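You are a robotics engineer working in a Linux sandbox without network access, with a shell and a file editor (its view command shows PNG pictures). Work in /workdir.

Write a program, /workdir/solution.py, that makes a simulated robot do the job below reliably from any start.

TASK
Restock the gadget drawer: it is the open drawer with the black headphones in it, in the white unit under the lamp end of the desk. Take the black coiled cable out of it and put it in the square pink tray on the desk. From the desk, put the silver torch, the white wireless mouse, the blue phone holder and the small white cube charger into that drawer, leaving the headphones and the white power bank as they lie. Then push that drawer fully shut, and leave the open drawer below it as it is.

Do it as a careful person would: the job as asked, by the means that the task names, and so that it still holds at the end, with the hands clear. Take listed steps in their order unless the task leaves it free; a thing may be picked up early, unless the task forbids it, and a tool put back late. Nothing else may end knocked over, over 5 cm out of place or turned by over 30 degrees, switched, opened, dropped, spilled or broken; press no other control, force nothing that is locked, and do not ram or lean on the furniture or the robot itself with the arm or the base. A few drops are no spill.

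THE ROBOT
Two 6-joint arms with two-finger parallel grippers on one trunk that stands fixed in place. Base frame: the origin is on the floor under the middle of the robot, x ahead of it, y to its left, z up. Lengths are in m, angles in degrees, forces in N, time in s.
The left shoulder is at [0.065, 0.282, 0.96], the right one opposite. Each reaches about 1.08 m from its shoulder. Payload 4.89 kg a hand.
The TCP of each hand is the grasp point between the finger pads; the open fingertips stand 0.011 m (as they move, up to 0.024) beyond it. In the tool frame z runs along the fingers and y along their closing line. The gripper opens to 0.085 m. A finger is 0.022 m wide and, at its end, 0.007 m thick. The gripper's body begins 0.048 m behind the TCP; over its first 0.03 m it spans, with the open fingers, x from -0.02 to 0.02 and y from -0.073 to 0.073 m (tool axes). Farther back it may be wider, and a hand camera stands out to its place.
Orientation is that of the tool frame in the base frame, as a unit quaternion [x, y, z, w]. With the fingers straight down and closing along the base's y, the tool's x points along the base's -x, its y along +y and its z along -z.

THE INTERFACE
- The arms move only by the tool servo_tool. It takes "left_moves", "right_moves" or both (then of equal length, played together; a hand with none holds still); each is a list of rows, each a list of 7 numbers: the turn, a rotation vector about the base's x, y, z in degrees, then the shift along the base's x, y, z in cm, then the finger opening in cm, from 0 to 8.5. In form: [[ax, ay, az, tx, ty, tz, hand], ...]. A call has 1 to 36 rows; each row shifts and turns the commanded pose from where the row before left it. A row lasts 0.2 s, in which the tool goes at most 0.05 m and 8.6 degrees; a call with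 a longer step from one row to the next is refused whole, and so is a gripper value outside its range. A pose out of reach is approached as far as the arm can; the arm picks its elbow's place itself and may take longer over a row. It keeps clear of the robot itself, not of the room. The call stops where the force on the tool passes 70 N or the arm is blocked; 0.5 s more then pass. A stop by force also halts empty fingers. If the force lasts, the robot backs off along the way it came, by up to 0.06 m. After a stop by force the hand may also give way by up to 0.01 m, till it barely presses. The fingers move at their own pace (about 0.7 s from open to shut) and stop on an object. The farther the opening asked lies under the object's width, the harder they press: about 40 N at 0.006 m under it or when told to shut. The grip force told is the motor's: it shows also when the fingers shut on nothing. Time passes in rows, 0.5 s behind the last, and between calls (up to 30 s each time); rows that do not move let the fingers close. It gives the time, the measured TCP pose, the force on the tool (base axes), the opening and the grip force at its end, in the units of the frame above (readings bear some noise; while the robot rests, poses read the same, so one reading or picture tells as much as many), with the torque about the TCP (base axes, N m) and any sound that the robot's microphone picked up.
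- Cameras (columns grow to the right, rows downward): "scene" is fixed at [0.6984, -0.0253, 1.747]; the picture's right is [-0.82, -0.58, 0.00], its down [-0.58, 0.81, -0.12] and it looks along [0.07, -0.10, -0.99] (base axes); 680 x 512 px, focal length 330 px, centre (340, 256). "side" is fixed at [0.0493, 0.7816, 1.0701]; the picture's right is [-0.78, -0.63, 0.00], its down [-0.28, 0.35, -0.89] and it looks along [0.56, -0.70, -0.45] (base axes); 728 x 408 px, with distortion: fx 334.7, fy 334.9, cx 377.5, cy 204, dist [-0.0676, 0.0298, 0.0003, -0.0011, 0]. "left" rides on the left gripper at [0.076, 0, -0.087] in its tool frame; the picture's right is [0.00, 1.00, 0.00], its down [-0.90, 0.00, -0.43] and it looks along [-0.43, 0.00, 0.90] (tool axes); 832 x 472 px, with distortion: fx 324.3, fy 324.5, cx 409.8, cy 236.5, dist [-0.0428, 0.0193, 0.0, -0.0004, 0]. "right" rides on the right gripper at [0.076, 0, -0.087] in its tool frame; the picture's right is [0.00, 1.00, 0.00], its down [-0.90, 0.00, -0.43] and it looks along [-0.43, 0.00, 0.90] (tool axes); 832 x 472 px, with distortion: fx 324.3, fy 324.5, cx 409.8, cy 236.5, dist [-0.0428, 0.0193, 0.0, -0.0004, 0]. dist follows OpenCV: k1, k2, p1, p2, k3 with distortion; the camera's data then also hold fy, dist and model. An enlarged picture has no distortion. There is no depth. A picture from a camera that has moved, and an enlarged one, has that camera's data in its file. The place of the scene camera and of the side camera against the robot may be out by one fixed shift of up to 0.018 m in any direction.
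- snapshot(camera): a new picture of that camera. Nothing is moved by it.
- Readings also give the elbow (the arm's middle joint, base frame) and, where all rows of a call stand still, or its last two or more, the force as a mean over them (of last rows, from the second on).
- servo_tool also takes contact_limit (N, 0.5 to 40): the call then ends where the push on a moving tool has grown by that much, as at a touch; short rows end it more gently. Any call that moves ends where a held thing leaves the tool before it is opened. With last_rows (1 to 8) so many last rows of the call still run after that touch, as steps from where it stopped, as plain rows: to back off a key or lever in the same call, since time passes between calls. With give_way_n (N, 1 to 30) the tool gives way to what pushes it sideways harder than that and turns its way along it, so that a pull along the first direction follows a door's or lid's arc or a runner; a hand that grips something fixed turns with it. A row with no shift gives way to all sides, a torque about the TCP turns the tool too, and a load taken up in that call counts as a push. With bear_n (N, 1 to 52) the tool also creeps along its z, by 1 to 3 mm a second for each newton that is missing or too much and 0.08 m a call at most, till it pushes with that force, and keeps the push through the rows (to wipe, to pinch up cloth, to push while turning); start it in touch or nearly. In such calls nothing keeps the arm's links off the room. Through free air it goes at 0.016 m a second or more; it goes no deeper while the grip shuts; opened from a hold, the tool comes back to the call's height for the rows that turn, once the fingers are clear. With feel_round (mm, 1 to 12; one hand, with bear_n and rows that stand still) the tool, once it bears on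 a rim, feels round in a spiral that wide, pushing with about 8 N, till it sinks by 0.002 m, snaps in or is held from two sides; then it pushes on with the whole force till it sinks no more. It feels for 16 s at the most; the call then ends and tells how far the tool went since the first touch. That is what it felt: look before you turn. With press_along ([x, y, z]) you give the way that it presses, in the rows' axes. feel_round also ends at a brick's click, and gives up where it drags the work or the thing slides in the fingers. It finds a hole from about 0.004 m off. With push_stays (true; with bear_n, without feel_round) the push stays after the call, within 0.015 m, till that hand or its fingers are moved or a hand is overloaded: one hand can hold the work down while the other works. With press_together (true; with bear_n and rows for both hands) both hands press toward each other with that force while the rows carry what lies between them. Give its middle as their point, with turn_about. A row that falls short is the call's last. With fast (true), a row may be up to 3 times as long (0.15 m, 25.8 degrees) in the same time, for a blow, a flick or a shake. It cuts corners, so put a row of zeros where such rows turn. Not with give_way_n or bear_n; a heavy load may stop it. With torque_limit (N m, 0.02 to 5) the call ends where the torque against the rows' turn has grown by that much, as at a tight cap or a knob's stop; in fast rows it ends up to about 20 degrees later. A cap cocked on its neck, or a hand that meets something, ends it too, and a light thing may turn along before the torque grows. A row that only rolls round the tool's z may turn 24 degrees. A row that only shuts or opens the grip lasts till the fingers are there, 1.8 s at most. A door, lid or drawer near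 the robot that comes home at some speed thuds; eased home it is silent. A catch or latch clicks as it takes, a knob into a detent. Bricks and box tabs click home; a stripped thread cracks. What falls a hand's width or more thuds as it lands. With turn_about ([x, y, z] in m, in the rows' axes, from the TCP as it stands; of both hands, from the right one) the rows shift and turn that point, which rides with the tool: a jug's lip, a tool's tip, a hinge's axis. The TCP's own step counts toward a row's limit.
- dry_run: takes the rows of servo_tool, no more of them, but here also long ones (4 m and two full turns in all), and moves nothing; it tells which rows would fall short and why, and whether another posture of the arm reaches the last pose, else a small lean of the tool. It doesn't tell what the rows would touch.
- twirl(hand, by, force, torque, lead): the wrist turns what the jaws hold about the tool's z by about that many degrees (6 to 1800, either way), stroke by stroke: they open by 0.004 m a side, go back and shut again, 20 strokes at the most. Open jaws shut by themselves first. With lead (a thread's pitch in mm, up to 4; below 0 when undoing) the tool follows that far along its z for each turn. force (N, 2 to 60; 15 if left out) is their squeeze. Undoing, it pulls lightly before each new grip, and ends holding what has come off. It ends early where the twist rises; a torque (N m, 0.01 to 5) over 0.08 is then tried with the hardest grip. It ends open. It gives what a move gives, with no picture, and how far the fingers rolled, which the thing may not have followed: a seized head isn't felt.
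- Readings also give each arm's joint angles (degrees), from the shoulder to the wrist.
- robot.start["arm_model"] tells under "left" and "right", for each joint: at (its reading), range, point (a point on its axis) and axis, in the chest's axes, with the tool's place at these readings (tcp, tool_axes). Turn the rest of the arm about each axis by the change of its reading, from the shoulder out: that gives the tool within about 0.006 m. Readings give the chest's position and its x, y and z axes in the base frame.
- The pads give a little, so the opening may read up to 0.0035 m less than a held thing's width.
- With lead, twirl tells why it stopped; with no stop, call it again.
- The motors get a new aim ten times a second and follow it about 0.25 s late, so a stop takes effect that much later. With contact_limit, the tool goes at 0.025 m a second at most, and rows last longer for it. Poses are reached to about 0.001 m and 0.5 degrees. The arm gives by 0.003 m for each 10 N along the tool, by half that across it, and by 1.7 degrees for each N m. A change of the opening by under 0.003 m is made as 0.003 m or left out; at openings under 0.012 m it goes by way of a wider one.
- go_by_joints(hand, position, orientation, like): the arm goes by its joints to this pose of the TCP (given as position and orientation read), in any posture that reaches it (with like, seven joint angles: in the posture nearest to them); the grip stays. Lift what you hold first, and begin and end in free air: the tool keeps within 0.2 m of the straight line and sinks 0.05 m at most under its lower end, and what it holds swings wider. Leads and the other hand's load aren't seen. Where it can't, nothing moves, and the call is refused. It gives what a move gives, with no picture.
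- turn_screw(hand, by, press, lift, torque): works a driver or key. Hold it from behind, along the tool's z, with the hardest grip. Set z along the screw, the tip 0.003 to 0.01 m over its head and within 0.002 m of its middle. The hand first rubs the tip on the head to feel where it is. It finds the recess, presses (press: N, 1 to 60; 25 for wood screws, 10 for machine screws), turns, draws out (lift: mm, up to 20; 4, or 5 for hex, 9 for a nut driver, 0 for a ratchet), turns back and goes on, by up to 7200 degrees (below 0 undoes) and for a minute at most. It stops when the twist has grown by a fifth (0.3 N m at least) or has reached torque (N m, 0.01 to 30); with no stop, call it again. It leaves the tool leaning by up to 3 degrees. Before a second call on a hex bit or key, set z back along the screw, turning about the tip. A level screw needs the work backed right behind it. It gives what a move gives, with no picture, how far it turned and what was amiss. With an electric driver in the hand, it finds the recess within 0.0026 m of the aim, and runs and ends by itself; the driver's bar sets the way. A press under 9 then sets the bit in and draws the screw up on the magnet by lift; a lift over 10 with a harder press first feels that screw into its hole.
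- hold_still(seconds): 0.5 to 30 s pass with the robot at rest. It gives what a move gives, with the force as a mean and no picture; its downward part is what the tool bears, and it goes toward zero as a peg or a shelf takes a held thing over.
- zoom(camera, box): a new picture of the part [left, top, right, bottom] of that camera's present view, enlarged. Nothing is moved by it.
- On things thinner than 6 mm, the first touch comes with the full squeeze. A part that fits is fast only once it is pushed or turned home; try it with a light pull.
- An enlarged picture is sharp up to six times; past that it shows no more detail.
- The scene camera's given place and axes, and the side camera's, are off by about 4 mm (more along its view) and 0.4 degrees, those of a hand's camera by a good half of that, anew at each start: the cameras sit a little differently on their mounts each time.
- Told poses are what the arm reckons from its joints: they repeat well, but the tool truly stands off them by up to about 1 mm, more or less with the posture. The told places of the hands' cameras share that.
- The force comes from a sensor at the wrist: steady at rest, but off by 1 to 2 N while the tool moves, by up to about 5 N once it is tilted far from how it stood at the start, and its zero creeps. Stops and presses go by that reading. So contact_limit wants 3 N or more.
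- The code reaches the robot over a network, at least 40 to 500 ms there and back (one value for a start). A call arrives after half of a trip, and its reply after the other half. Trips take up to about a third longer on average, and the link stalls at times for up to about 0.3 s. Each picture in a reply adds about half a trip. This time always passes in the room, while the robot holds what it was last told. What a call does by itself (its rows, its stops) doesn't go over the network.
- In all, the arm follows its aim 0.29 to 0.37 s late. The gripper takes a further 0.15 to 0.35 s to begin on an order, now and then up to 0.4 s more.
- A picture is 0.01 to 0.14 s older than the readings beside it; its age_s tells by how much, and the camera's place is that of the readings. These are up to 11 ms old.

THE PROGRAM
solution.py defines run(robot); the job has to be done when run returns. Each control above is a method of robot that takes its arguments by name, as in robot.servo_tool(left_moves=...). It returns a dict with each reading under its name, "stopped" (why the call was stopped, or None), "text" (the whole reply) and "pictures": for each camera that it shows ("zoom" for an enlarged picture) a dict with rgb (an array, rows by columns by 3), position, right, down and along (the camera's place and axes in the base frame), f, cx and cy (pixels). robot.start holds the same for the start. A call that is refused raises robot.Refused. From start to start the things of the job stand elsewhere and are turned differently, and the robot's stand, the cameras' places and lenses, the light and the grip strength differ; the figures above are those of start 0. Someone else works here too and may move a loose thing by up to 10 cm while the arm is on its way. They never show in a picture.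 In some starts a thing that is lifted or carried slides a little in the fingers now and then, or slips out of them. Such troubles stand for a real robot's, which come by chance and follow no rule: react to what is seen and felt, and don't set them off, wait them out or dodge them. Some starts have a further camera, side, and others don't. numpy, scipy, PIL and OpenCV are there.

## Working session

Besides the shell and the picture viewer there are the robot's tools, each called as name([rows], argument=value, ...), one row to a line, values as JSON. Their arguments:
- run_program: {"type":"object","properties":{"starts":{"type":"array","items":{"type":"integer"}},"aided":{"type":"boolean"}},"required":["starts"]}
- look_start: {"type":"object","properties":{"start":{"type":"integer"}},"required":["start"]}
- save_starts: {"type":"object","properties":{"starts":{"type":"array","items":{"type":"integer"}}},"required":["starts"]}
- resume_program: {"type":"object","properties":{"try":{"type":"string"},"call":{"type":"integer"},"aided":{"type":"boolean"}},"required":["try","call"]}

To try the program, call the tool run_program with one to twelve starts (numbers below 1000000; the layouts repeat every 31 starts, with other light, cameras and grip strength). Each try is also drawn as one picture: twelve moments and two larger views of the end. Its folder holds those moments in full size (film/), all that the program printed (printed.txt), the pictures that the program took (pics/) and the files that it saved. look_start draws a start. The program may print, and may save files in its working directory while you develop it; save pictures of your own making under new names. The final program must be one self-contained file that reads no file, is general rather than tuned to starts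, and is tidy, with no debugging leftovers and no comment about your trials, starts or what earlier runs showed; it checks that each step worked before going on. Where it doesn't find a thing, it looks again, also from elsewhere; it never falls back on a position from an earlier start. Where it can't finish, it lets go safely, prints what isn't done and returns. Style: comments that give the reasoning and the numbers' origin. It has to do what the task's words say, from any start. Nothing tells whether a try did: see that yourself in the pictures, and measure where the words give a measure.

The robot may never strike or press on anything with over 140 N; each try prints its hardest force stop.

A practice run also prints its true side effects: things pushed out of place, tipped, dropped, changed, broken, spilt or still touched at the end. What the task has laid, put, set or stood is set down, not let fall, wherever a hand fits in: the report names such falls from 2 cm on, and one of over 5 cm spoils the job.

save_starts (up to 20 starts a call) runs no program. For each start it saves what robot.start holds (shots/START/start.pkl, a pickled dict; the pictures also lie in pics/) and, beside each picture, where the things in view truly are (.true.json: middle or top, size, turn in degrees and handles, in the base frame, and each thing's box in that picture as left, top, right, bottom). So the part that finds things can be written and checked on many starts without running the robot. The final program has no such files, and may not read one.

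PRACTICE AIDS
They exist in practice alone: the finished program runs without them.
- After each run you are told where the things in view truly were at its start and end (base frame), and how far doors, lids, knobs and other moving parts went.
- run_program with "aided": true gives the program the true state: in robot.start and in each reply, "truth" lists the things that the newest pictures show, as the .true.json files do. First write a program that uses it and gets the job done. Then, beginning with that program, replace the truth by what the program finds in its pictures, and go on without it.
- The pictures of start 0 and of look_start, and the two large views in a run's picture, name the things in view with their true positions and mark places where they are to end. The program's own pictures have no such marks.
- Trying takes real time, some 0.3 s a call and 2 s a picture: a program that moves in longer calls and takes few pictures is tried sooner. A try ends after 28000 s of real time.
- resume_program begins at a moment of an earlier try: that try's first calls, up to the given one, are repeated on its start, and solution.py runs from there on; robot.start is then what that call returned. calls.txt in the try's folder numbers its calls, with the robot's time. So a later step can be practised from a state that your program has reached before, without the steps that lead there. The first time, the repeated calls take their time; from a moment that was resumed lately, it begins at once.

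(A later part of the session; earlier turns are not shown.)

```bash
cd /workdir; cat dev/p2a.py
```

```text
# ----------------------------------------------------------------------------------------------
# Pictures. Places in a level plane are complex numbers x + iy here, which keeps turning short.
# ----------------------------------------------------------------------------------------------
def as_complex(xy):
    xy = np.asarray(xy, np.float32)
    return xy[..., 0] + 1j * xy[..., 1]


def ramp(value, low, high):
    return np.clip((value - low) / (high - low), 0, 1)


def blurred(image, sigma):
    return cv2.GaussianBlur(image, (0, 0), sigma)


class Camera:
    """A hand's camera. It sits a few millimetres off its told place; its own fingers show how."""
    MOUNT = np.array([0.076, 0, -0.087])              # place and axes from the robot's data
    AXES = np.array([[0, 1, 0], [-0.9026, 0, -0.4305], [-0.4305, 0, 0.9026]])
    # Edges of an open finger's pad as they appear in pictures, in the tool frame: from, to, and
    # the way to the brighter side.
    PAD_EDGES = np.array([[[-0.0126, 0.0435, -0.020], [-0.0126, 0.0435, 0.007], [-1, 0, 0]],
                          [[-0.0070, 0.0435, 0.0128], [0.0070, 0.0435, 0.0128], [0, 0, 1]],
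                          [[0.0085, 0.0457, -0.022], [0.0085, 0.0457, 0.007], [0, 1, 0]],
                          [[0.0045, 0.0465, -0.0242], [0.0045, 0.0495, -0.0242], [1, 0, 0]]])

    def __init__(self, picture):
        self.focal = np.array([picture["f"], picture.get("fy", picture["f"])])
        self.centre = np.array([picture["cx"], picture["cy"]])
        self.distortion = picture.get("dist", [0.0] * 5)
        self.shift = np.zeros(3)
        self.samples = []

    def pixels(self, rays):
        """Where rays in the camera's axes meet the picture, by OpenCV's model of the lens."""
        x, y, depth = np.moveaxis(rays, -1, 0)
        x, y = (np.clip(value / np.maximum(depth, 1e-3), -2, 2) for value in (x, y))
        k1, k2, p1, p2, k3 = self.distortion
        r2 = x * x + y * y
        bulge = 1 + r2 * (k1 + r2 * (k2 + r2 * k3)) + 2 * (p1 * y + p2 * x)
        pixels = np.stack([x * bulge + p2 * r2, y * bulge + p1 * r2], -1) * self.focal + self.centre
        return pixels.astype(np.float32)

    def calibrate(self, picture):
        """Fits the pads' edges in a picture of the open fingers.

        In the brightest of three pictures, nothing dark lies behind the black pads.
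        """
        if len(self.samples) == 3:
            return
        self.samples.append(picture["rgb"].mean(2, dtype=np.float32))
        grey = blurred(np.max(self.samples, 0), 1.0)
        points = both_sides(np.vstack([np.linspace(a, b, 10) + side * 0.0005 * normal
                                       for side in (1, -1) for a, b, normal in self.PAD_EDGES]))

        def contrast(shifts):
            where = self.pixels((points - self.MOUNT - shifts[:, None]) @ self.AXES.T)
            values = cv2.remap(grey, where, None, cv2.INTER_LINEAR).reshape(len(shifts), 2, 2, -1)
            return np.sqrt(np.maximum(0, values[:, :, 0] - values[:, :, 1])).mean((1, 2))

        self.shift = np.zeros(3)
        for steps in (np.arange(-10, 11) * 0.0008, np.arange(-4, 5) * 0.0002):
            shifts = self.shift + grid(steps, steps, steps)
            self.shift = shifts[in_parts(contrast, shifts, 500).argmax()]

    def unhidden(self, shape, opening):
        """Mask of the pixels that the hand itself, as boxes round its parts, leaves free."""
        tip, half = tip_reach(opening), opening / 2
        pad = grid([-0.013, 0.009], [half + 0.001, half + 0.009], [tip + 0.002, tip - 0.036])
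        back = grid([-0.010, 0.008], [half + 0.005, half + 0.017], [tip - 0.012, tip - 0.04])
        joint = grid([-0.019, 0.016], [half + 0.002, half + 0.028], [tip - 0.044])
        root = grid([-0.019, 0.016], [0.008, 0.066 + 0.15 * opening], [-0.062 - 0.25 * opening])
        palm = grid([-0.018, 0.018], [0, 0.04], [-0.052, -0.06])
        mask = np.ones(shape, np.uint8)
        for part, side in itertools.product((pad, back, np.vstack([joint, root]), palm), (1, -1)):
            corners = self.pixels((part * [1, side, 1] - self.MOUNT - self.shift) @ self.AXES.T)
            cv2.fillConvexPoly(mask, cv2.convexHull(corners.astype(np.int32)), 0)
        return cv2.erode(mask, np.ones((7, 7)))


def white_in(pixels):
    """The colour that white has among a picture's pixels, from its exposure and colour cast.

    Desk and drawer are white and fill much of every picture, and all else that is large in it is
    warmer. So the coolest fifth of what is not gaudy is a first guess, even under a strong cast.
    """
    def pale(rgb, most_colour):
        chosen = (np.ptp(rgb, axis=1) < most_colour * rgb.max(1)) & (pixels.min(1) > 90)
        return pixels[chosen] if chosen.sum() > 200 else pixels

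    def hues(rgb):
        unclipped = rgb[rgb.max(1) <= max(250, np.percentile(rgb.max(1), 10))]
        return unclipped / unclipped.mean(1, keepdims=True).clip(1)

    rough = hues(pale(pixels, 0.4))
    warmth = rough[:, 0] - rough[:, 2]
    whites = pale(pixels / np.median(rough[warmth <= np.percentile(warmth, 20)], axis=0), 0.16)
    return (np.median(hues(whites), axis=0) * np.median(whites)).astype(np.float32)


class View:
    """One picture of a hand's camera."""

    def __init__(self, camera, picture, opening):
        self.camera, self.told_position = camera, picture["position"]
        self.axes = np.array([picture[key] for key in ("right", "down", "along")])
        rgb = picture["rgb"].astype(np.float32)
        self.unhidden = camera.unhidden(rgb.shape[:2], opening)
        balanced = rgb / white_in(rgb[::4, ::4][self.unhidden[::4, ::4] > 0])
        # Where the picture is burnt out its colour means nothing.
        burnt = ramp(rgb.min(2, keepdims=True), 228, 245)
        balanced += burnt * (balanced.mean(2, keepdims=True) - balanced)
        self.rgb = blurred(balanced, 0.6).astype(np.float16)
        self.unburnt = self.unhidden * (blurred(rgb.min(2), 1.0) < 250)

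    @property
    def position(self):
        return self.told_position + self.camera.AXES @ self.camera.shift @ self.axes

    def project(self, points):
        return self.camera.pixels((points - self.position) @ self.axes.T)

    def masks_at(self, pixels):
        return [cv2.remap(mask, pixels, None, cv2.INTER_NEAREST)
                for mask in (self.unhidden, self.unburnt)]

    def is_burnt_at(self, pose):
        """Whether so much round a pose is plain white that a pale thing may not show in it."""
        steps = np.arange(-0.05, 0.051, 0.005)
        points = at_height(pose[:2] + grid(steps, steps), pose[2])
        unhidden, unburnt = self.masks_at(self.project(points[None]))
        return unburnt.sum() < 0.55 * unhidden.sum()

    def hide(self, name, pose):
        """Leaves out of the picture from now on what a thing covers."""
        outline = to_world(pose, THINGS[name].outline * 1.1)
        corners = np.vstack([at_height(outline, pose[2] + z) for z in (0, THINGS[name].height)])
        hull = cv2.convexHull(self.project(corners).astype(np.int32))
        cv2.fillConvexPoly(self.unhidden, hull, 0)


def slope(layer, sigma, faint):
    """Direction of rise at edges, about 1 long wherever the rise is well over faint.

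    White things on white have no strong edges, so any clear one counts in full. The part of a
    rise that is much wider than sigma is taken off: that is the soft shadow round every thing.
    """
    band = blurred(layer, sigma) - 0.9 * blurred(layer, 3 * sigma)
    rise = (cv2.Sobel(band, -1, 1, 0) + 1j * cv2.Sobel(band, -1, 0, 1)) * (sigma / 8)
    size = abs(rise)
    around = cv2.dilate(size, np.ones((1 + 2 * int(2 * sigma),) * 2))
    return rise * size / (around ** 2 + faint ** 2)


def features(rgb, soft):
    """Named maps of a picture in which white is about 1. Their values stay within -1 and 1.

    Each ramp starts over the pictures' grain and colour noise, and is full for the thing that it
    is meant for. Sizes are pixels, so millimetres: the mouse's seams are up to 4 mm wide, the
    torch's grooves and the charger's prongs under 2 mm.
    """
    def softened(layer):
        return blurred(layer, 2) if soft else layer

    grey = rgb.mean(2)
    yield "seen", np.ones_like(grey)
    brighter = slope(grey, 1.2, 0.004)
    yield "brighter", slope(grey, 2.4, 0.004) if soft else brighter
    yield "warmer", slope(rgb[..., 0] - rgb[..., 2], 2.4 if soft else 1.2, 0.008)
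    yield "busy", softened(ramp(cv2.dilate(abs(brighter), np.ones((3, 3))), 0.4, 0.8))
    # With its angle doubled, a slope no longer tells the bright side from the dark.
    doubled = (brighter ** 2 / (abs(brighter) + 0.05))[..., None].view(np.float32)
    yield "edge", blurred(doubled, 2.6 if soft else 0.6).view(np.complex64)[..., 0]
    band = blurred(grey, 1.5) - blurred(grey, 7)
    yield "glow", softened(np.clip(band / (np.sqrt(blurred(band * band, 6)) + 0.008), -1, 1))
    # Thin lines are what a closing or an opening takes out of the picture.
    closed = cv2.morphologyEx(grey, cv2.MORPH_CLOSE, np.ones((9, 9)))
    yield "seam", softened(blurred(ramp(1 - grey / (closed + 0.01), 0.06, 0.25), 0.7))
    closed = cv2.morphologyEx(grey, cv2.MORPH_CLOSE, np.ones((5, 5)))
    yield "groove", softened(blurred(ramp(closed - grey, 0.02, 0.07), 0.7))
    opened = cv2.morphologyEx(grey, cv2.MORPH_OPEN, np.ones((5, 5)))
    yield "glint", softened(blurred(ramp(grey - opened, 0.012, 0.05), 0.7))
    red, green, blue = cv2.split(blurred(rgb, 0.8))
    top = np.maximum(np.maximum(red, green), blue)
    scale = top + 0.1
    colourful = (top - np.minimum(np.minimum(red, green), blue)) / scale
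    yield "dark", softened(ramp(top, 0.62, 0.42))
    yield "tint", softened(ramp(colourful, 0.09, 0.17))
    yield "gaudy", softened(ramp(colourful, 0.35, 0.45))
    yield "blue", softened(ramp((blue - red) / scale, 0.2, 0.35))
    yield "pink", softened(ramp((red - green) / scale, 0.07, 0.16))
    yield "rose", softened(ramp((np.minimum(red, blue) - green) / scale, 0.015, 0.045))
    yield "lilac", ramp(blurred(((red + blue) / 2 - green) / scale, 2), 0.002, 0.009)
    yield "green", softened(ramp((green - np.maximum(red, blue)) / scale, 0.06, 0.16))


class Sheet:
    """A view laid flat on a level plane, a pixel to the millimetre, as maps of what is seen.

    A soft sheet has blurred maps of half that fineness, in which a rough search in steps of some
    millimetres still finds things. Maps are kept as bytes: a whole desk has many pixels.
    """
    ZERO, ONE = 128, 120
    OPPOSITE = {"darker": "brighter", "cooler": "warmer"}

    def __init__(self, view, z, low, high, soft=False):
        self.z, self.corner, self.soft = z, as_complex(low), soft
        self.nadir, self.altitude = as_complex(view.position), np.float32(view.position[2] - z)
        self.pixel = 0.002 if soft else 0.001
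        xs, ys = (np.arange(a, b, 0.001) for a, b in zip(low, high))
        where = in_parts(lambda some: view.project(
            np.stack(np.broadcast_arrays(xs, some[:, None], z), -1)), ys, 100)
        rgb = cv2.remap(view.rgb.astype(np.float32), where, None, cv2.INTER_LINEAR,
                        borderMode=cv2.BORDER_REPLICATE)
        unhidden, unburnt = view.masks_at(where)
        self.seen = cv2.erode(unhidden, np.ones((5, 5), np.uint8))
        self.maps = {}
        self.keep("unburnt", unburnt.astype(np.float32))
        for name, layer in features(rgb, soft):
            self.keep(name, layer)

    def keep(self, name, layer):
        thin = (slice(None, None, 1 + self.soft),) * 2
        channels = (layer[thin] * self.seen[thin])[..., None].view(np.float32)
        self.maps[name] = cv2.convertScaleAbs(channels, alpha=self.ONE, beta=self.ZERO)

    def read(self, name, places):
        """A map's values at a table of places, given from the point under the camera."""
        if name in self.OPPOSITE:
            return -self.read(self.OPPOSITE[name], places)
        where = ((places + (self.nadir - self.corner)) * (1 / self.pixel)).astype(np.complex64)
        values = cv2.remap(self.maps[name], where[..., None].view(np.float32), None,
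                           cv2.INTER_LINEAR, borderValue=(self.ZERO,) * 4)
        values = (values - np.float32(self.ZERO)) * (1 / self.ONE)
        return values.view(np.complex64)[..., 0] if values.ndim == 3 else values

    def mean_near(self, name, side, places):
        """A map's mean in squares round some places."""
        if (name, side) not in self.maps:
            self.maps[name, side] = cv2.blur(self.maps[name], (int(side / self.pixel),) * 2)
        padded = np.pad(places, (0, -len(places) % 100)).reshape(-1, 100)     # for cv2.remap
        return self.read((name, side), padded).ravel()[:len(places)]

    def vote(self, places):
        """How much this view counts at some places: most if it is near and not burnt out."""
        places = places - self.nadir
        distance = abs(places) ** 2 + self.altitude ** 2
        return ((0.02 + self.mean_near("seen", 0.04, places))
                * (0.1 + self.mean_near("unburnt", 0.08, places)) / distance ** 2)

    def cover(self, layer, outline, height):
        """Paints into a layer what an upright thing covers."""
        zooms = np.array([[1], [self.altitude / (self.altitude - height)]])
        places = (as_complex(outline) - self.nadir) * zooms + self.nadir - self.corner
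        pixels = np.c_[places.real.ravel(), places.imag.ravel()] / self.pixel
        cv2.fillConvexPoly(layer, cv2.convexHull(pixels.astype(np.int32)), 1)


def dotted(corners, spacing):
    """Points along a line, and the normals on its right: outward, if it runs anticlockwise."""
    corners = as_complex(corners)
    sides = np.diff(corners)
    ends = np.cumsum(abs(sides))
    count = max(2, round(ends[-1] / spacing))
    at = (np.arange(count, dtype=np.float32) + 0.5) / count * ends[-1]
    side = np.searchsorted(ends, at)
    direction = sides[side] / abs(sides[side])
    return corners[1:][side] - (ends[side] - at) * direction, -1j * direction


class Rim:
    """Lines of a thing's silhouette, and how the picture changes in crossing them inward.

    Its profile lists (inset, height) pairs; the camera sees whichever stands out farthest. A map
    that has no direction is simply read along the lines.
    """

    def __init__(self, lines, profile, change, weight, spacing=0.005):
        self.points, self.normals = np.hstack([dotted(corners, spacing) for corners in lines])
        self.profile, self.change, self.weight = np.array(profile, np.float32), change, weight

    def rate(self, sheet, at, turn, lift):
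        """The rating of each pose, and the share of the lines that is in sight."""
        thin = slice(None, None, 2 if sheet.soft and len(self.points) > 16 else 1)
        normal, foot = self.normals[thin] * turn, at + self.points[thin] * turn
        out = (foot * normal.conj()).real
        rim = farthest = None
        for inset, height in self.profile:
            zoom = sheet.altitude / (sheet.altitude - height - lift)
            layer, reach = (foot - inset * normal) * zoom, (out - inset) * zoom
            rim = layer if rim is None else np.where(reach > farthest, layer, rim)
            farthest = reach if farthest is None else np.maximum(reach, farthest)
        rating = sheet.read(self.change, rim)
        if np.iscomplexobj(rating):
            inward = normal ** 2 if self.change == "edge" else -normal
            rating = (rating * inward.conj()).real
        return rating.mean(1), sheet.read("seen", rim).mean(1)


class Marks:
    """Points on or beside a thing, as x, y, height, where a map should be high, or low."""

    def __init__(self, points, colour, weight):
        points = np.array(points, np.float32)
        self.points, self.heights = as_complex(points), points[:, 2]
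        self.colour, self.weight = colour, weight

    def rate(self, sheet, at, turn, lift):
        zoom = sheet.altitude / (sheet.altitude - self.heights - lift)
        places = (at + self.points * turn) * zoom
        return sheet.read(self.colour, places).mean(1), sheet.read("seen", places).mean(1)


def likeness(parts, sheets, poses):
    """How well a thing in each of the poses explains the sheets, from about 0 to 1."""
    poses = np.asarray(poses, np.float32).reshape(-1, 4)
    centres, turns = as_complex(poses), np.exp(1j * np.radians(poses[:, 3]))
    votes = np.array([sheet.vote(centres) for sheet in sheets])
    votes /= votes.max(0)
    sums = np.zeros((len(parts), 2, len(poses)), np.float32)
    for sheet, vote in zip(sheets, votes):
        chosen = np.flatnonzero(vote > (0.7 if sheet.soft else 0.25))
        if len(chosen):
            where = (centres[chosen, None] - sheet.nadir, turns[chosen, None],
                     poses[chosen, 2:3] - np.float32(sheet.z))
            for total, part in zip(sums, parts):
                total[:, chosen] += vote[chosen] * np.array(part.rate(sheet, *where))
    # What is hidden speaks neither for nor against a pose, as long as most of it is seen.
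    return np.array([part.weight for part in parts]) @ (sums[:, 0] / np.maximum(sums[:, 1], 0.7))


def refined(parts, sheets, pose, size):
    """Climbs from a pose to the best one near it. Size is how far the thing's ends stand out."""
    for step, count in ((0.0015, 4), (0.001, 1), (0.0005, 2)):
        steps = np.arange(-count, count + 1) * step
        moves = grid(steps, steps, [0], np.degrees(steps / size))
        for _ in range(3):
            ratings = likeness(parts, sheets, pose + moves)
            pose = pose + moves[ratings.argmax()]
            if abs(moves[ratings.argmax()] / moves.max(0).clip(1e-9)).max() < 1:
                break
    return pose, ratings.max()


def rough_fits(parts, sheets, poses, size, period=360.0, most=6, doubt=lambda poses: 0.0):
    """The likeliest few of the poses that are unlike each other.

    Most poses lie on the bare desk, so after each part of the looks the worse half is dropped.
    """
    ratings = np.zeros(len(poses), np.float32)
    for part in parts:
        ratings += in_parts(lambda some: likeness([part], sheets, some), poses, 8000)
        kept = np.sort(np.argsort(-ratings)[:max(8000, len(poses) // 2)])
        poses, ratings = poses[kept], ratings[kept]
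    ratings -= in_parts(lambda some: doubt(some) + np.zeros(len(some)), poses)
    fits = []
    for _ in range(most):
        fits.append(poses[ratings.argmax()].astype(float).round(5))
        ratings[(np.linalg.norm(poses[:, :2] - fits[-1][:2], axis=1) < 0.01)
                & (abs(wrap(poses[:, 3] - fits[-1][3], period)) < np.degrees(0.014 / size))] = -9
    return fits
```

```bash
cd /workdir; cat dev/p2b.py
```

```text
# ----------------------------------------------------------------------------------------------
# How things look. Places are measured on the things. The weights of what speaks for a thing add
# up to about 1, and are largest for what nothing else in the room has; a negative weight marks
# what it must not show. The part that sifts best comes first.
# ----------------------------------------------------------------------------------------------
def line(corners, spacing):
    """Points along a line of (x, y, height) corners."""
    corners = np.array(corners, float)
    length = np.r_[0, np.cumsum(np.linalg.norm(np.diff(corners, axis=0), axis=1))]
    at = np.linspace(0, length[-1], 2 + int(length[-1] / spacing))
    return np.stack([np.interp(at, length, column) for column in corners.T], -1)


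def dots_round(outline, spacing, height):
    return at_height(along_outline(outline, spacing), height)


def both_sides(points):
    return np.vstack([points, np.array(points) * [1, -1, 1]])


def loop(corners):
    return [np.vstack([corners, corners[:1]])]


def flanks(left):
    """The two sides of a thing, from the left one listed from back to front."""
    return np.split(mirrored(left), 2)


def upright(low, high):
    return [(0, low), (0, high)]


def round_bar(radius, axis):
    return [(radius * (1 - np.cos(a)), axis + radius * np.sin(a)) for a in np.radians([-35, 0, 35])]


@dataclass
class Looks:
    """How a thing appears."""
    parts: list
    hint: tuple               # (map, side of a square, least mean): where it is worth seeking
    least: float              # likeness from which it counts as seen: half that of a clear view
    period: float = 360.0     # it looks the same after this turn


CABLE_PLUGS = (loop(rectangle(0.031, 0.055, 0.0055, 0.0175))
               + loop(rectangle(0.031, 0.055, -0.0165, -0.0085)))
TORCH_BODY = flanks([(-0.078, 0.0148), (0.020, 0.0148)])
TORCH_HEAD = flanks([(0.024, 0.015), (0.044, 0.022), (0.078, 0.022)])
TORCH_RIBS = [[(x, -0.011), (x, 0.011)] for x in (0.048, 0.053, 0.059, 0.064)]
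TORCH_GROOVES = both_sides([(x, y, z) for x in (0.050, 0.056, 0.062)
                            for y, z in [(0.004, 0.044), (0.012, 0.041)]])
TORCH_SHADOW = both_sides(line([(-0.075, 0.017, 0.016), (0.02, 0.017, 0.02)], 0.02))
TORCH_BACK = [(-0.075, 0, 0.030), (-0.045, 0, 0.031), (-0.015, 0, 0.033), (0.024, 0, 0.036),
              (0.038, 0, 0.041)]
MOUSE_BASE = mirrored([[-0.053, 0.006], [-0.048, 0.018], [-0.042, 0.024], [-0.030, 0.030],
                       [-0.015, 0.032], [0.006, 0.030], [0.030, 0.029], [0.042, 0.026],
                       [0.050, 0.019], [0.053, 0.008]])
MOUSE_SIDE_SEAMS = both_sides(np.vstack([
    line([(-0.034, 0.0255, 0.020), (-0.018, 0.0285, 0.023), (0.007, 0.026, 0.022)], 0.008),
    line([(-0.043, 0.003, 0.022), (-0.041, 0.010, 0.022), (-0.030, 0.020, 0.026)], 0.008),
    line([(0.013, 0.0225, 0.024), (0.036, 0.022, 0.018)], 0.008)]))
MOUSE_KEY_SEAMS = both_sides(line([(-0.005, 0.001, 0.034), (0.0, 0.0045, 0.034),
                                   (0.018, 0.0065, 0.030), (0.036, 0.0055, 0.022)], 0.008))
MOUSE_WHEEL_SLOT = [(0.004, 0, 0.034), (0.010, 0, 0.032), (0.023, 0, 0.030), (0.032, 0, 0.026),
                    (0.040, 0, 0.021), (0.048, 0, 0.016)]
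MOUSE_SHELL = both_sides(line([(-0.034, 0.005, 0.030), (-0.018, 0.010, 0.034),
                               (0.0, 0.014, 0.031), (0.040, 0.014, 0.019)], 0.01))
CHARGER_BODY = loop(rectangle(-0.008, 0.022, -0.014, 0.014))
CHARGER_TOP = grid([-0.002, 0.016], [-0.008, 0.008], [0.026])
TRAY_PROFILE = np.array([(0.004, 0), (0, TRAY_HEIGHT)])
CUPS_OUTSIDE = flanks([(-0.085, 0.081), (-0.025, 0.083)])
CUPS_INSIDE = [side[::-1] for side in flanks([(-0.085, 0.050), (-0.025, 0.051)])]
CUPS_ENDS = [[(-0.092, 0.072), (-0.092, 0.054)], [(-0.092, -0.054), (-0.092, -0.072)]]
HEADBAND = both_sides([(0.0, 0.074, 0.036), (0.045, 0.052, 0.036), (0.07, 0.015, 0.036)])

LOOKS = {
    CABLE: Looks([
        Rim(loop(circle(COIL_X, 0, COIL_OUTER, 32)), upright(0.003, 0.011), "darker", 0.3, 0.007),
        Rim(loop(circle(COIL_X, 0, COIL_INNER, 32)[::-1]), upright(0.003, 0.011), "darker", 0.25,
            0.007),
        Rim(CABLE_PLUGS, upright(0.002, 0.008), "darker", 0.3, 0.006),
        Marks(at_height(circle(COIL_X, 0, 0.030, 8), 0.008), "dark", 0.1),
        Marks(grid([0.037, 0.049], [0.0115, -0.0125], [0.006]), "dark", 0.15)],
        ("dark", 0.04, 0.06), 0.33),
    # Silver on a glaring desk may be the brighter or the darker. The grooves round the torch's
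    # head show in any light, and unlike its black button however it has rolled.
    TORCH: Looks([
        Rim(TORCH_BODY, round_bar(0.0148, 0.0175), "edge", 0.15, 0.008),
        Rim(TORCH_HEAD, round_bar(0.02, 0.022), "edge", 0.25, 0.008),
        Rim(TORCH_HEAD, round_bar(0.02, 0.022), "brighter", 0.15, 0.008),
        Rim([[(-0.081, 0.008), (-0.081, -0.008)]], upright(0.004, 0.027), "edge", 0.15),
        Rim([[(0.080, -0.01), (0.080, 0.01)]], upright(0.004, 0.043), "edge", 0.1),
        Rim(TORCH_RIBS, [(0, 0.042)], "edge", 0.15, 0.007),
        Marks(TORCH_GROOVES, "groove", 0.3),
        Marks(TORCH_SHADOW, "glow", -0.15),
        Rim(loop(rectangle(-0.003, 0.016, -0.001, 0.010)), [(0, 0.035)], "darker", 0.1),
        Marks(grid([0.002, 0.011], [0.002, 0.007], [0.035]), "dark", 0.1),
        Marks(TORCH_BACK, "tint", -0.5),
        Marks(TORCH_BACK, "dark", -0.2)],
        ("busy", 0.04, 0.1), 0.34),
    # White on white, the mouse is known by the dark seams of its shell.
    MOUSE: Looks([
        Rim(loop(MOUSE_BASE), [(0, 0.004), (0, 0.010), (0.006, 0.022)], "brighter", 0.2, 0.007),
        Marks(MOUSE_SIDE_SEAMS, "seam", 0.4),
        Marks(MOUSE_KEY_SEAMS, "seam", 0.25),
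        Marks(MOUSE_WHEEL_SLOT, "seam", 0.25),
        Marks(MOUSE_SHELL, "seam", -0.6),
        Marks(MOUSE_SHELL, "dark", -1.0),
        Marks(MOUSE_SHELL[::3], "tint", -0.6)],
        ("seam", 0.04, 0.08), 0.36),
    HOLDER: Looks([
        Rim(loop(THINGS[HOLDER].outline), upright(0, 0.023), "cooler", 0.7),
        Marks(grid([-0.018, 0, 0.018], [-0.012, 0.012], [0.012]), "blue", 0.3)],
        ("blue", 0.02, 0.4), 0.3, 180),
    # In a shadow the charger's sides are as dull as the desk, but its plain top still stands out.
    # Its two prongs glint and the gap between them does not. Prongs that point away are hidden
    # behind the bright body, so brightness there speaks for them too.
    CHARGER: Looks([
        Marks(grid([-0.004, 0.018], [-0.010, 0.010], [0.026]), "glow", 0.14),
        Rim(CHARGER_BODY, upright(0.002, 0.024), "edge", 0.38, 0.003),
        Marks(grid([-0.015, -0.019], [-0.0063, 0.0063], [0.014]), "busy", 0.14),
        Marks(grid([-0.015, -0.018, -0.021], [-0.0063, 0.0063], [0.014]), "glint", 0.31),
        Marks(grid([-0.015, -0.018, -0.021], [0], [0.014]), "glint", -0.3),
        Marks(grid([-0.013, -0.017], [0], [0.013]), "glow", 0.035),
        Rim(CHARGER_BODY, upright(0.002, 0.024), "brighter", 0.1, 0.003),
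        Rim(CHARGER_BODY, [(0, 0.025)], "brighter", 0.12, 0.003),
        Marks(dots_round(rectangle(-0.013, 0.027, -0.019, 0.019), 0.012, 0.012), "glow", -0.15),
        Marks(grid([0.001, 0.007, 0.013], [-0.006, 0, 0.006], [0.026]), "busy", -0.07),
        Marks(CHARGER_TOP, "tint", -0.5),
        Marks(CHARGER_TOP, "dark", -0.5),
        Marks(CHARGER_TOP, "seam", -0.2)],
        ("busy", 0.05, 0.05), 0.38),
    # The tray's light rim can merge with the desk. That it is pink just within its silhouette and
    # not beyond tells that rim from the foot of the far wall.
    TRAY: Looks([
        Rim(loop(THINGS[TRAY].outline), TRAY_PROFILE, "warmer", 0.6, 0.008),
        Rim(loop(THINGS[TRAY].outline), TRAY_PROFILE + [0.008, 0], "pink", 0.5, 0.016),
        Rim(loop(THINGS[TRAY].outline), TRAY_PROFILE - [0.006, 0], "pink", -1.0, 0.016)],
        ("pink", 0.11, 0.5), 0.4, 180),
    # The power bank is a plain bright slab with a shadow all round.
    POWER_BANK: Looks([
        Rim(loop(THINGS[POWER_BANK].outline), upright(0.003, 0.013), "brighter", 0.5, 0.007),
        Marks(dots_round(rectangle(-0.072, 0.072, -0.036, 0.036), 0.012, 0.006), "glow", -0.4),
        Marks(dots_round(rectangle(-0.065, 0.065, -0.029, 0.029), 0.02, 0.015), "glow", 0.2),
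        Marks(grid([-0.03, 0, 0.03], [-0.02, 0.02], [0.016]), "busy", -0.3)],
        ("seen", 0.09, 0.3), 0.4, 180),
    HEADPHONES: Looks([
        Rim(CUPS_OUTSIDE, upright(0.02, 0.055), "darker", 0.25, 0.01),
        Rim(CUPS_INSIDE, upright(0.015, 0.06), "darker", 0.25, 0.01),
        Rim(CUPS_ENDS, round_bar(0.036, 0.036), "darker", 0.15),
        Marks(both_sides(grid([-0.075, -0.035], [0.066], [0.04])), "dark", 0.2),
        Marks(HEADBAND, "dark", 0.2),
        Marks(grid([-0.07, -0.03], [-0.02, 0.02], [0.03]), "dark", -0.4)],
        ("dark", 0.16, 0.12), 0.4),
    # These two are round, and only ever seen from the robot's side. The bottle is clear but for
    # its green label, whose lower edge tells where it stands.
    MUG: Looks([
        Rim([circle(0, 0, 0.039)[3:14]], [(0.008, 0), (0, 0.095)], "warmer", 0.6),
        Marks(grid([-0.03], [-0.015, 0.015], [0.01, 0.045, 0.08]), "rose", 0.4)],
        ("rose", 0.05, 0.5), 0.4, 1),
    BOTTLE: Looks([
        Marks(at_height(circle(0, 0, 0.032, 24)[8:17], 0.072), "green", 1.0),
        Marks(at_height(circle(0, 0, 0.032, 24)[9:16], 0.056), "green", -0.5)],
        ("green", 0.08, 0.01), 0.3, 1),
}

# A mouse that falls far lands on its back and rocks to one side, where the edge of its sole is
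# 26 mm high against 40 mm on the other. The sole is plain, and faintly lilac.
MOUSE_SOLE = both_sides(grid([-0.036, -0.018, 0, 0.018, 0.036], [0.004, 0.016], [0.033]))
UPTURNED_LOOKS = {
    MOUSE: Looks([
        Rim(loop(MOUSE_BASE), [(0.001, 0.026), (0.001, 0.040)], "edge", 1.0, 0.007),
        Marks(dots_round(MOUSE_BASE * 0.85, 0.01, 0.033), "lilac", 0.6),
        Marks(dots_round(MOUSE_BASE * 1.3, 0.01, 0.033), "lilac", -0.3),
        Marks(MOUSE_SOLE, "busy", -0.3),
        Marks(MOUSE_SOLE, "dark", -1.0),
        Marks(MOUSE_SOLE[::2], "tint", -0.3),
        Marks(MOUSE_SOLE[::2], "rose", -0.5)],
        ("busy", 0.08, 0.05), 0.38),
}

# The furniture is whiter and cooler than the brown floor beside it. The drawer shows by the tops
# of its side walls, which end at its front, and by that front's top on both sides of the notch.
WALL_TOP = [(0, WALL_Z - DRAWER_Z)]
DRAWER_LOOKS = [
    part for change in ("brighter", "cooler") for part in (
        Rim(flanks([(0.02, OUTER_HALF), (0.26, OUTER_HALF)]), WALL_TOP, change, 0.3, 0.02),
        Rim(flanks([(-0.07, OUTER_HALF), (-0.01, OUTER_HALF)]), WALL_TOP, change, -0.15, 0.015),
        Rim([[(0, 0.15), (0, 0.08)], [(0, -0.08), (0, -0.15)]], [(0, 0.138)], change, 0.2, 0.01))]
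DESK_LOOKS = [Rim([[(0, -0.25), (0, -0.6)]], upright(-0.03, 0), change, 0.5, 0.01)
              for change in ("brighter", "cooler")]
FRONT_FOOT_LOOKS = [Rim([[(0, 0.13), (0, -0.13)]], [(0, -0.007)], "brighter", 1.0)]
```

```bash
cd /workdir; cat dev/p2c.py
```

```text
# ----------------------------------------------------------------------------------------------
# Finding things
# ----------------------------------------------------------------------------------------------
STEP = 0.004                  # of the rough search; the soft maps forgive half of it
MOVED = 0.12                  # how far round its last place a thing is sought: 10 cm and a margin
SURE = 0.12                   # likeness over the least that it takes to see a thing in a new place
LEAD = 0.45                   # share of the least likeness that, from afar, is worth a closer look
FURNITURE_LEAST = 0.3         # the likeness asked of the drawer's walls and of the desk's edge
DRAWER_SIZE = 0.25            # how far the lines that show the drawer reach from its origin
# The plainest things come first: what they explain is not taken for a white thing later.
ON_DESK = (TRAY, MUG, BOTTLE, HOLDER, MOUSE, CABLE, TORCH, CHARGER)
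IN_DRAWER = (HEADPHONES, POWER_BANK, CABLE, HOLDER, MOUSE, TORCH, CHARGER)
NOT_BARE = ("dark", "gaudy", "rose", "blue", "green", "busy")     # maps that the desk is low in


def size_of(name):
    return np.linalg.norm(THINGS[name].outline, axis=1).max()


def sheets_round(views, pose, reach, soft=False):
    """Sheets of the surface round a pose, from those views that are near enough to count."""
    distances = [np.linalg.norm(view.position - pose[:3]) for view in views]
    return [Sheet(view, pose[2], pose[:2] - reach, pose[:2] + reach, soft)
            for view, distance in zip(views, distances) if distance < 1.6 * min(distances)]


def places_within(frame, ranges, centre=(0, 0), reach=np.inf):
    """The places of a rough search in the ranges of a frame, or only those near a centre."""
    low, high = np.transpose(ranges)
    centre = np.clip(centre, low, high)
    bounds = zip(np.maximum(low, centre - reach), np.minimum(high, centre + reach))
    return to_world(frame, grid(*(np.arange(first, last, STEP) for first, last in bounds)))


def rough_finds(name, looks, sheets, places, doubt):
    """Rough poses of a thing, sought in every turn at those places that hint at it."""
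    colour, side, least = looks.hint
    promise = 0
    for sheet in sheets:
        zoom = sheet.altitude / (sheet.altitude - THINGS[name].height / 2)
        hint = sheet.mean_near(colour, side, (as_complex(places) - sheet.nadir) * zoom)
        promise += sheet.vote(as_complex(places)) * (hint - least)
    places = places[promise > 0]
    if not len(places):
        return []
    # From one turn to the next the thing's ends go 9 mm, about two steps of the search.
    count = 1 + int(np.radians(looks.period) * size_of(name) / 0.009)
    poses = np.empty((len(places), count, 4), np.float32)
    poses[..., :2], poses[..., 2] = places[:, None], sheets[0].z
    poses[..., 3] = np.linspace(0, looks.period, count, endpoint=False)
    return rough_fits(looks.parts, sheets, poses.reshape(-1, 4), size_of(name), looks.period,
                      doubt=doubt)


def apart(name, pose, other):
    """The farthest that a point of the thing lies from where it would in the other pose."""
    turn = np.radians(wrap(pose[3] - other[3], LOOKS[name].period))
    return np.linalg.norm(pose[:3] - other[:3]) + abs(turn) * size_of(name)


class Eyes:
    """Takes pictures, and keeps the room up to date with them."""

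    def __init__(self, link, room):
        self.link, self.room = link, room
        self.cameras = {}
        self.fallen = set()       # names of things that have slipped out of the fingers
        self.misses = []          # names of things that were sought in vain
        self.mistakes = []        # (name, pose) where a thing turned out not to be

    def look(self, arm):
        picture = self.link.robot.snapshot(camera=arm.name)["pictures"][arm.name]
        camera = self.cameras.setdefault(arm.name, Camera(picture))
        opening = arm.reading("gripper_width")
        if opening > WIDE_OPEN - 0.002:
            camera.calibrate(picture)
        return View(camera, picture, opening)

    # The furniture --------------------------------------------------------------------------
    def find_furniture(self, views):
        """Seeks an open drawer anywhere in the left arm's reach, then the desk's edge behind it."""
        area = WALL_Z, (0.05, -0.3), (0.9, 0.8)
        poses = grid(np.arange(0.15, 0.6, 0.005), np.arange(-0.05, 0.55, 0.005), [DRAWER_Z],
                     np.arange(-12, 12.1, 1.5))
        sheets = [Sheet(view, *area, soft=True) for view in views]
        rough = rough_fits(DRAWER_LOOKS, sheets, poses, DRAWER_SIZE, most=12)
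        sheets = [Sheet(view, *area) for view in views]
        drawer, rating = max((refined(DRAWER_LOOKS, sheets, pose, DRAWER_SIZE) for pose in rough),
                             key=lambda fit: fit[1])
        # The drawer's runners are 0.42 long. The desk's edge is read to its right, over the floor.
        poses = np.array([np.r_[to_world(drawer, [x, 0]), DESK_Z, drawer[3]]
                          for x in np.arange(0.2, 0.5, 0.001)])
        sheets = sheets_round(views, poses[len(poses) // 2] - [0, 0.4, 0, 0], 0.35)
        ratings = likeness(DESK_LOOKS, sheets, poses)
        if min(rating, ratings.max()) < FURNITURE_LEAST:
            return False
        self.room.drawer, self.room.desk = drawer, poses[ratings.argmax()]
        return True

    def drawer_gap(self, view):
        """How far the lower edge of the drawer's front is seen to stand out from the unit."""
        gaps = np.arange(-0.02, 0.3, 0.001)
        poses = np.array([np.r_[to_world(self.room.desk, [OVERHANG - gap, 0]), self.room.drawer[2:]]
                          for gap in gaps])
        sheets = sheets_round([view], poses[150], DRAWER_SIZE)
        return gaps[likeness(FRONT_FOOT_LOOKS, sheets, poses).argmax()]

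    # One thing ------------------------------------------------------------------------------
    def has_tumbled(self, name, z):
        """Only the fall into the drawer is long enough to throw a thing over, or onto others."""
        return name in self.fallen and z < DESK_Z

    def faces(self, name, z):
        """The ways in which a thing may appear on the surface of that height."""
        if self.has_tumbled(name, z) and name in UPTURNED_LOOKS:
            return [LOOKS[name], UPTURNED_LOOKS[name]]
        return [LOOKS[name]]

    def doubt(self, name, z):
        """Rates poses down that reach into other things, proved wrong, or are far from the last.

        The first alone rules a pose out, unless the thing has tumbled and is seen nowhere else; the
        others only decide between fits that are about equal.
        """
        last = self.room.poses.get(name)
        world = self.room.heights(name, clutter=False)
        outline = along_outline(THINGS[name].outline, 0.02)
        points = np.vstack([0.85 * outline, 0.4 * outline[::2]])
        overlap = 0.25 if self.has_tumbled(name, z) and name in self.misses else 0.6

        def rate(poses):
            under = world.height[world.cells(to_world(poses[:, None], points))]
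            total = overlap * (abs(under - poses[:, 2:3]) > 0.006).mean(1)
            if last is not None:
                total += 0.08 * (np.linalg.norm(poses[:, :3] - last[:3], axis=1) > 0.025)
            for thing, pose in self.mistakes:
                if thing == name:
                    total += 0.15 * (np.linalg.norm(poses[:, :3] - pose[:3], axis=1) < 0.02)
            return total

        return rate

    def fit_near(self, name, views, pose):
        """The fit of a thing nearest to a pose, and its likeness."""
        sheets = sheets_round(views, pose, size_of(name) + 0.05 + min(THINGS[name].height, 0.1))
        return max((refined(looks.parts, sheets, pose, size_of(name))
                    for looks in self.faces(name, pose[2])), key=lambda fit: fit[1])

    def find(self, name, views, sheets, places):
        """The likeliest poses of a thing at any of the places, with their likeness, best first."""
        z = sheets[0].z
        doubt, fits = self.doubt(name, z), []
        for looks in self.faces(name, z):
            for rough in rough_finds(name, looks, sheets, places, doubt):
                rough[2] = z if name == TRAY else self.room.floor_at(rough)
                pose, rating = self.fit_near(name, views, rough)
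                fits.append((pose, rating - doubt(pose[None])[0]))
        return sorted(fits, key=lambda fit: -fit[1]) or [(None, 0.0)]

    def find_near(self, name, view, pose):
        frame, *ranges = self.room.surface(pose[2])
        places = places_within(frame, ranges, to_local(frame, pose), MOVED)
        sheets = sheets_round([view], np.r_[pose[:2], frame[2]], MOVED + 0.13, soft=True)
        return self.find(name, [view], sheets, places)[0]

    def fit_at(self, name, view, pose):
        """The fit nearest to a pose, its likeness, and the share of the thing that is in sight."""
        outline = at_height(to_world(pose, THINGS[name].outline), pose[2] + THINGS[name].height / 2)
        in_sight, _ = view.masks_at(view.project(outline[None]))
        return (*self.fit_near(name, [view], pose), in_sight.mean())

    def least(self, name):
        """The likeness asked of a thing. Each time that it is missed, a little less will do."""
        return LOOKS[name].least - 0.04 * min(self.misses.count(name), 3)

    def note(self, name, pose, rating, margin=0.0):
        """Believes a fit if it is good enough, and says whether it was."""
        good = rating >= self.least(name) + margin
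        if good:
            self.room.poses[name] = pose
        return good

    def forget(self, name, mistaken=False):
        pose = self.room.poses.pop(name, None)
        self.room.set_down.discard(name)
        if mistaken and pose is not None:
            self.mistakes.append((name, pose))

    def update(self, name, view):
        """Finds a thing anew in a close picture. It may have been moved since the last one.

        A burnt-out picture counts only if it surely shows the thing; else the fingers will tell.
        """
        pose = self.room.poses[name]
        burnt = view.is_burnt_at(pose)
        if not self.note(name, *self.find_near(name, view, pose), SURE * burnt) and not burnt:
            self.forget(name)
        self.refresh(view, name)

    def inspect(self, name, view, lead):
        """Decides from a close picture whether a lead is the thing. False if it cannot tell."""
        pose, rating = self.find_near(name, view, lead)
        if not self.note(name, pose, rating, SURE):
            if rating >= self.least(name) or view.is_burnt_at(lead):
                return False
            self.mistakes.append((name, lead))
        return True

    def still_there(self, name, view):
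        """For a picture from just over the thing, in which the fingers hide some of it."""
        pose = self.room.poses[name]
        fit, rating, _ = self.fit_at(name, view, pose)
        if view.is_burnt_at(pose) and rating < self.least(name) + SURE:
            return True
        return rating > 0.8 * self.least(name) and apart(name, fit, pose) < 0.01

    def confirm(self, name, view):
        """Looks at a thing that was set down.

        The torch and the charger can vanish in the glare of the white floor, and anything can in
        a burnt-out picture. Such a thing was felt to touch down, so it counts as lying there
        unless it is seen elsewhere.
        """
        self.refresh(view, name)
        pose = self.room.poses[name]
        fit, rating = self.fit_near(name, [view], pose)
        other, better = self.find_near(name, view, pose)
        if better > max(rating, self.least(name)) + SURE:
            fit, rating = other, better
        may_vanish = name in (TORCH, CHARGER) or view.is_burnt_at(pose)
        if not self.note(name, fit, rating) and not may_vanish:
            self.forget(name)

    def update_held(self, held, stance, view):
        """The cable turns a little in the fingers, and has little room to spare in the tray."""
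        pose = held.pose_at(stance)
        if held.name == CABLE:
            # It can only turn about the pinch; without that limit one plug passes for the other.
            play = np.arange(-2, 3) * 0.001
            slips = grid(play, play, [0], np.arange(-18, 19), [0], [0])
            poses = held.pose_at(stance + slips)
            ratings = likeness(LOOKS[CABLE].parts, sheets_round([view], pose, 0.13), poses)
            held.pose, held.stance = poses[np.argmax(ratings - 0.0003 * slips[:, 3] ** 2)], stance
        view.hide(held.name, pose)
        self.refresh(view)

    # All things -----------------------------------------------------------------------------
    def refresh(self, view, skip=None):
        """Notes which of the things close under the camera have clearly been moved."""
        for name, pose in list(self.room.poses.items()):
            offset = view.position - pose[:3]
            if name in (skip, MUG, BOTTLE) or not np.hypot(*offset[:2]) / 1.2 < offset[2] < 0.45:
                continue
            fit, rating, in_sight = self.fit_at(name, view, pose)
            if in_sight < 0.6:
                continue
            if rating < LOOKS[name].least + SURE:
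                other, better = self.find_near(name, view, pose)
                if better > rating + 2 * SURE:
                    fit, rating = other, better
            # A slanted or partial view is less exact than the one that placed the thing.
            if apart(name, fit, pose) > max(0.012 if in_sight > 0.9 else 0.03, size_of(name) / 5):
                self.note(name, fit, rating, SURE)

    def survey(self, views, names, z):
        """Seeks things all over a surface. Returns leads to those that are not surely seen."""
        frame, *ranges = self.room.surface(z)
        places = places_within(frame, ranges)
        sheets = [Sheet(view, z, places.min(0) - 0.08, places.max(0) + 0.14, soft=True)
                  for view in views]
        leads = []
        for name in names:
            fits = self.find(name, views, sheets, places)
            if name in BYSTANDERS:
                self.note(name, *fits[0])
            elif not self.note(name, *fits[0], SURE):
                poses = [pose for pose, rating in fits if rating > LEAD * LOOKS[name].least]
                leads += [(name, pose) for k, pose in enumerate(poses)
                          if all(np.linalg.norm((pose - other)[:2]) > 0.06 for other in poses[:k])]
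        return leads

    def survey_drawer(self, views, names):
        """These views are nearer than the first ones, so they also place the drawer better.

        The things that are to stay are always sought, as something may have fallen against them.
        """
        room, names = self.room, {*names, HEADPHONES, POWER_BANK}
        sheet = Sheet(views[0], WALL_Z, room.drawer[:2] - 0.25, room.drawer[:2] + 0.35)
        drawer, rating = refined(DRAWER_LOOKS, [sheet], room.drawer, DRAWER_SIZE)
        if rating > FURNITURE_LEAST + 0.1:
            room.drawer = drawer
        return self.survey(views, [name for name in IN_DRAWER if name in names], DRAWER_Z)

    def survey_desk(self, views, names):
        return self.survey(views, [name for name in ON_DESK if name in names], DESK_Z)

    def mark_clutter(self, views):
        """Notes whatever else is on the desk, up to a hand's width beyond the arms' reach."""
        cells = HeightMap.ORIGIN + HeightMap.CELL * np.indices(HeightMap.SHAPE).transpose(1, 2, 0)
        x, y = np.moveaxis(to_local(self.room.desk, cells), -1, 0)
        chosen = (x > 0.012) & (x < 0.45) & (y > -1.0) & (y < 0.175)
        cells = cells[chosen]
        places = as_complex(cells)
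        votes = marks = 1e-6
        for view in views:
            sheet = Sheet(view, DESK_Z, cells.min(0) - 0.03, cells.max(0) + 0.03)
            covered = np.zeros_like(sheet.seen)
            for name, pose in self.room.poses.items():
                if pose[2] >= DESK_Z:
                    sheet.cover(covered, to_world(pose, THINGS[name].outline), THINGS[name].height)
            free = np.float32(1) - cv2.dilate(covered, np.ones((15, 15)))
            odd = np.max([sheet.maps[name] for name in NOT_BARE], 0)
            sheet.keep("free", free)
            sheet.keep("odd", free * (odd - np.float32(sheet.ZERO)) / sheet.ONE)
            lifted = (places - sheet.nadir) * sheet.altitude / (sheet.altitude - 0.008)
            votes += sheet.vote(places) * sheet.mean_near("free", 0.003, lifted)
            marks += sheet.vote(places) * sheet.mean_near("odd", 0.003, lifted)
        mask = np.zeros(HeightMap.SHAPE, np.uint8)
        mask[chosen] = marks > 0.6 * votes + 1e-5
        # Closing fills a white pen between its edges; opening drops the mere outline of a flat mat.
        for operation, width in ((cv2.MORPH_CLOSE, 11), (cv2.MORPH_OPEN, 7)):
            disc = cv2.getStructuringElement(cv2.MORPH_ELLIPSE, (width, width))
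            mask = cv2.morphologyEx(mask, operation, disc)
        self.room.clutter = mask > 0
```

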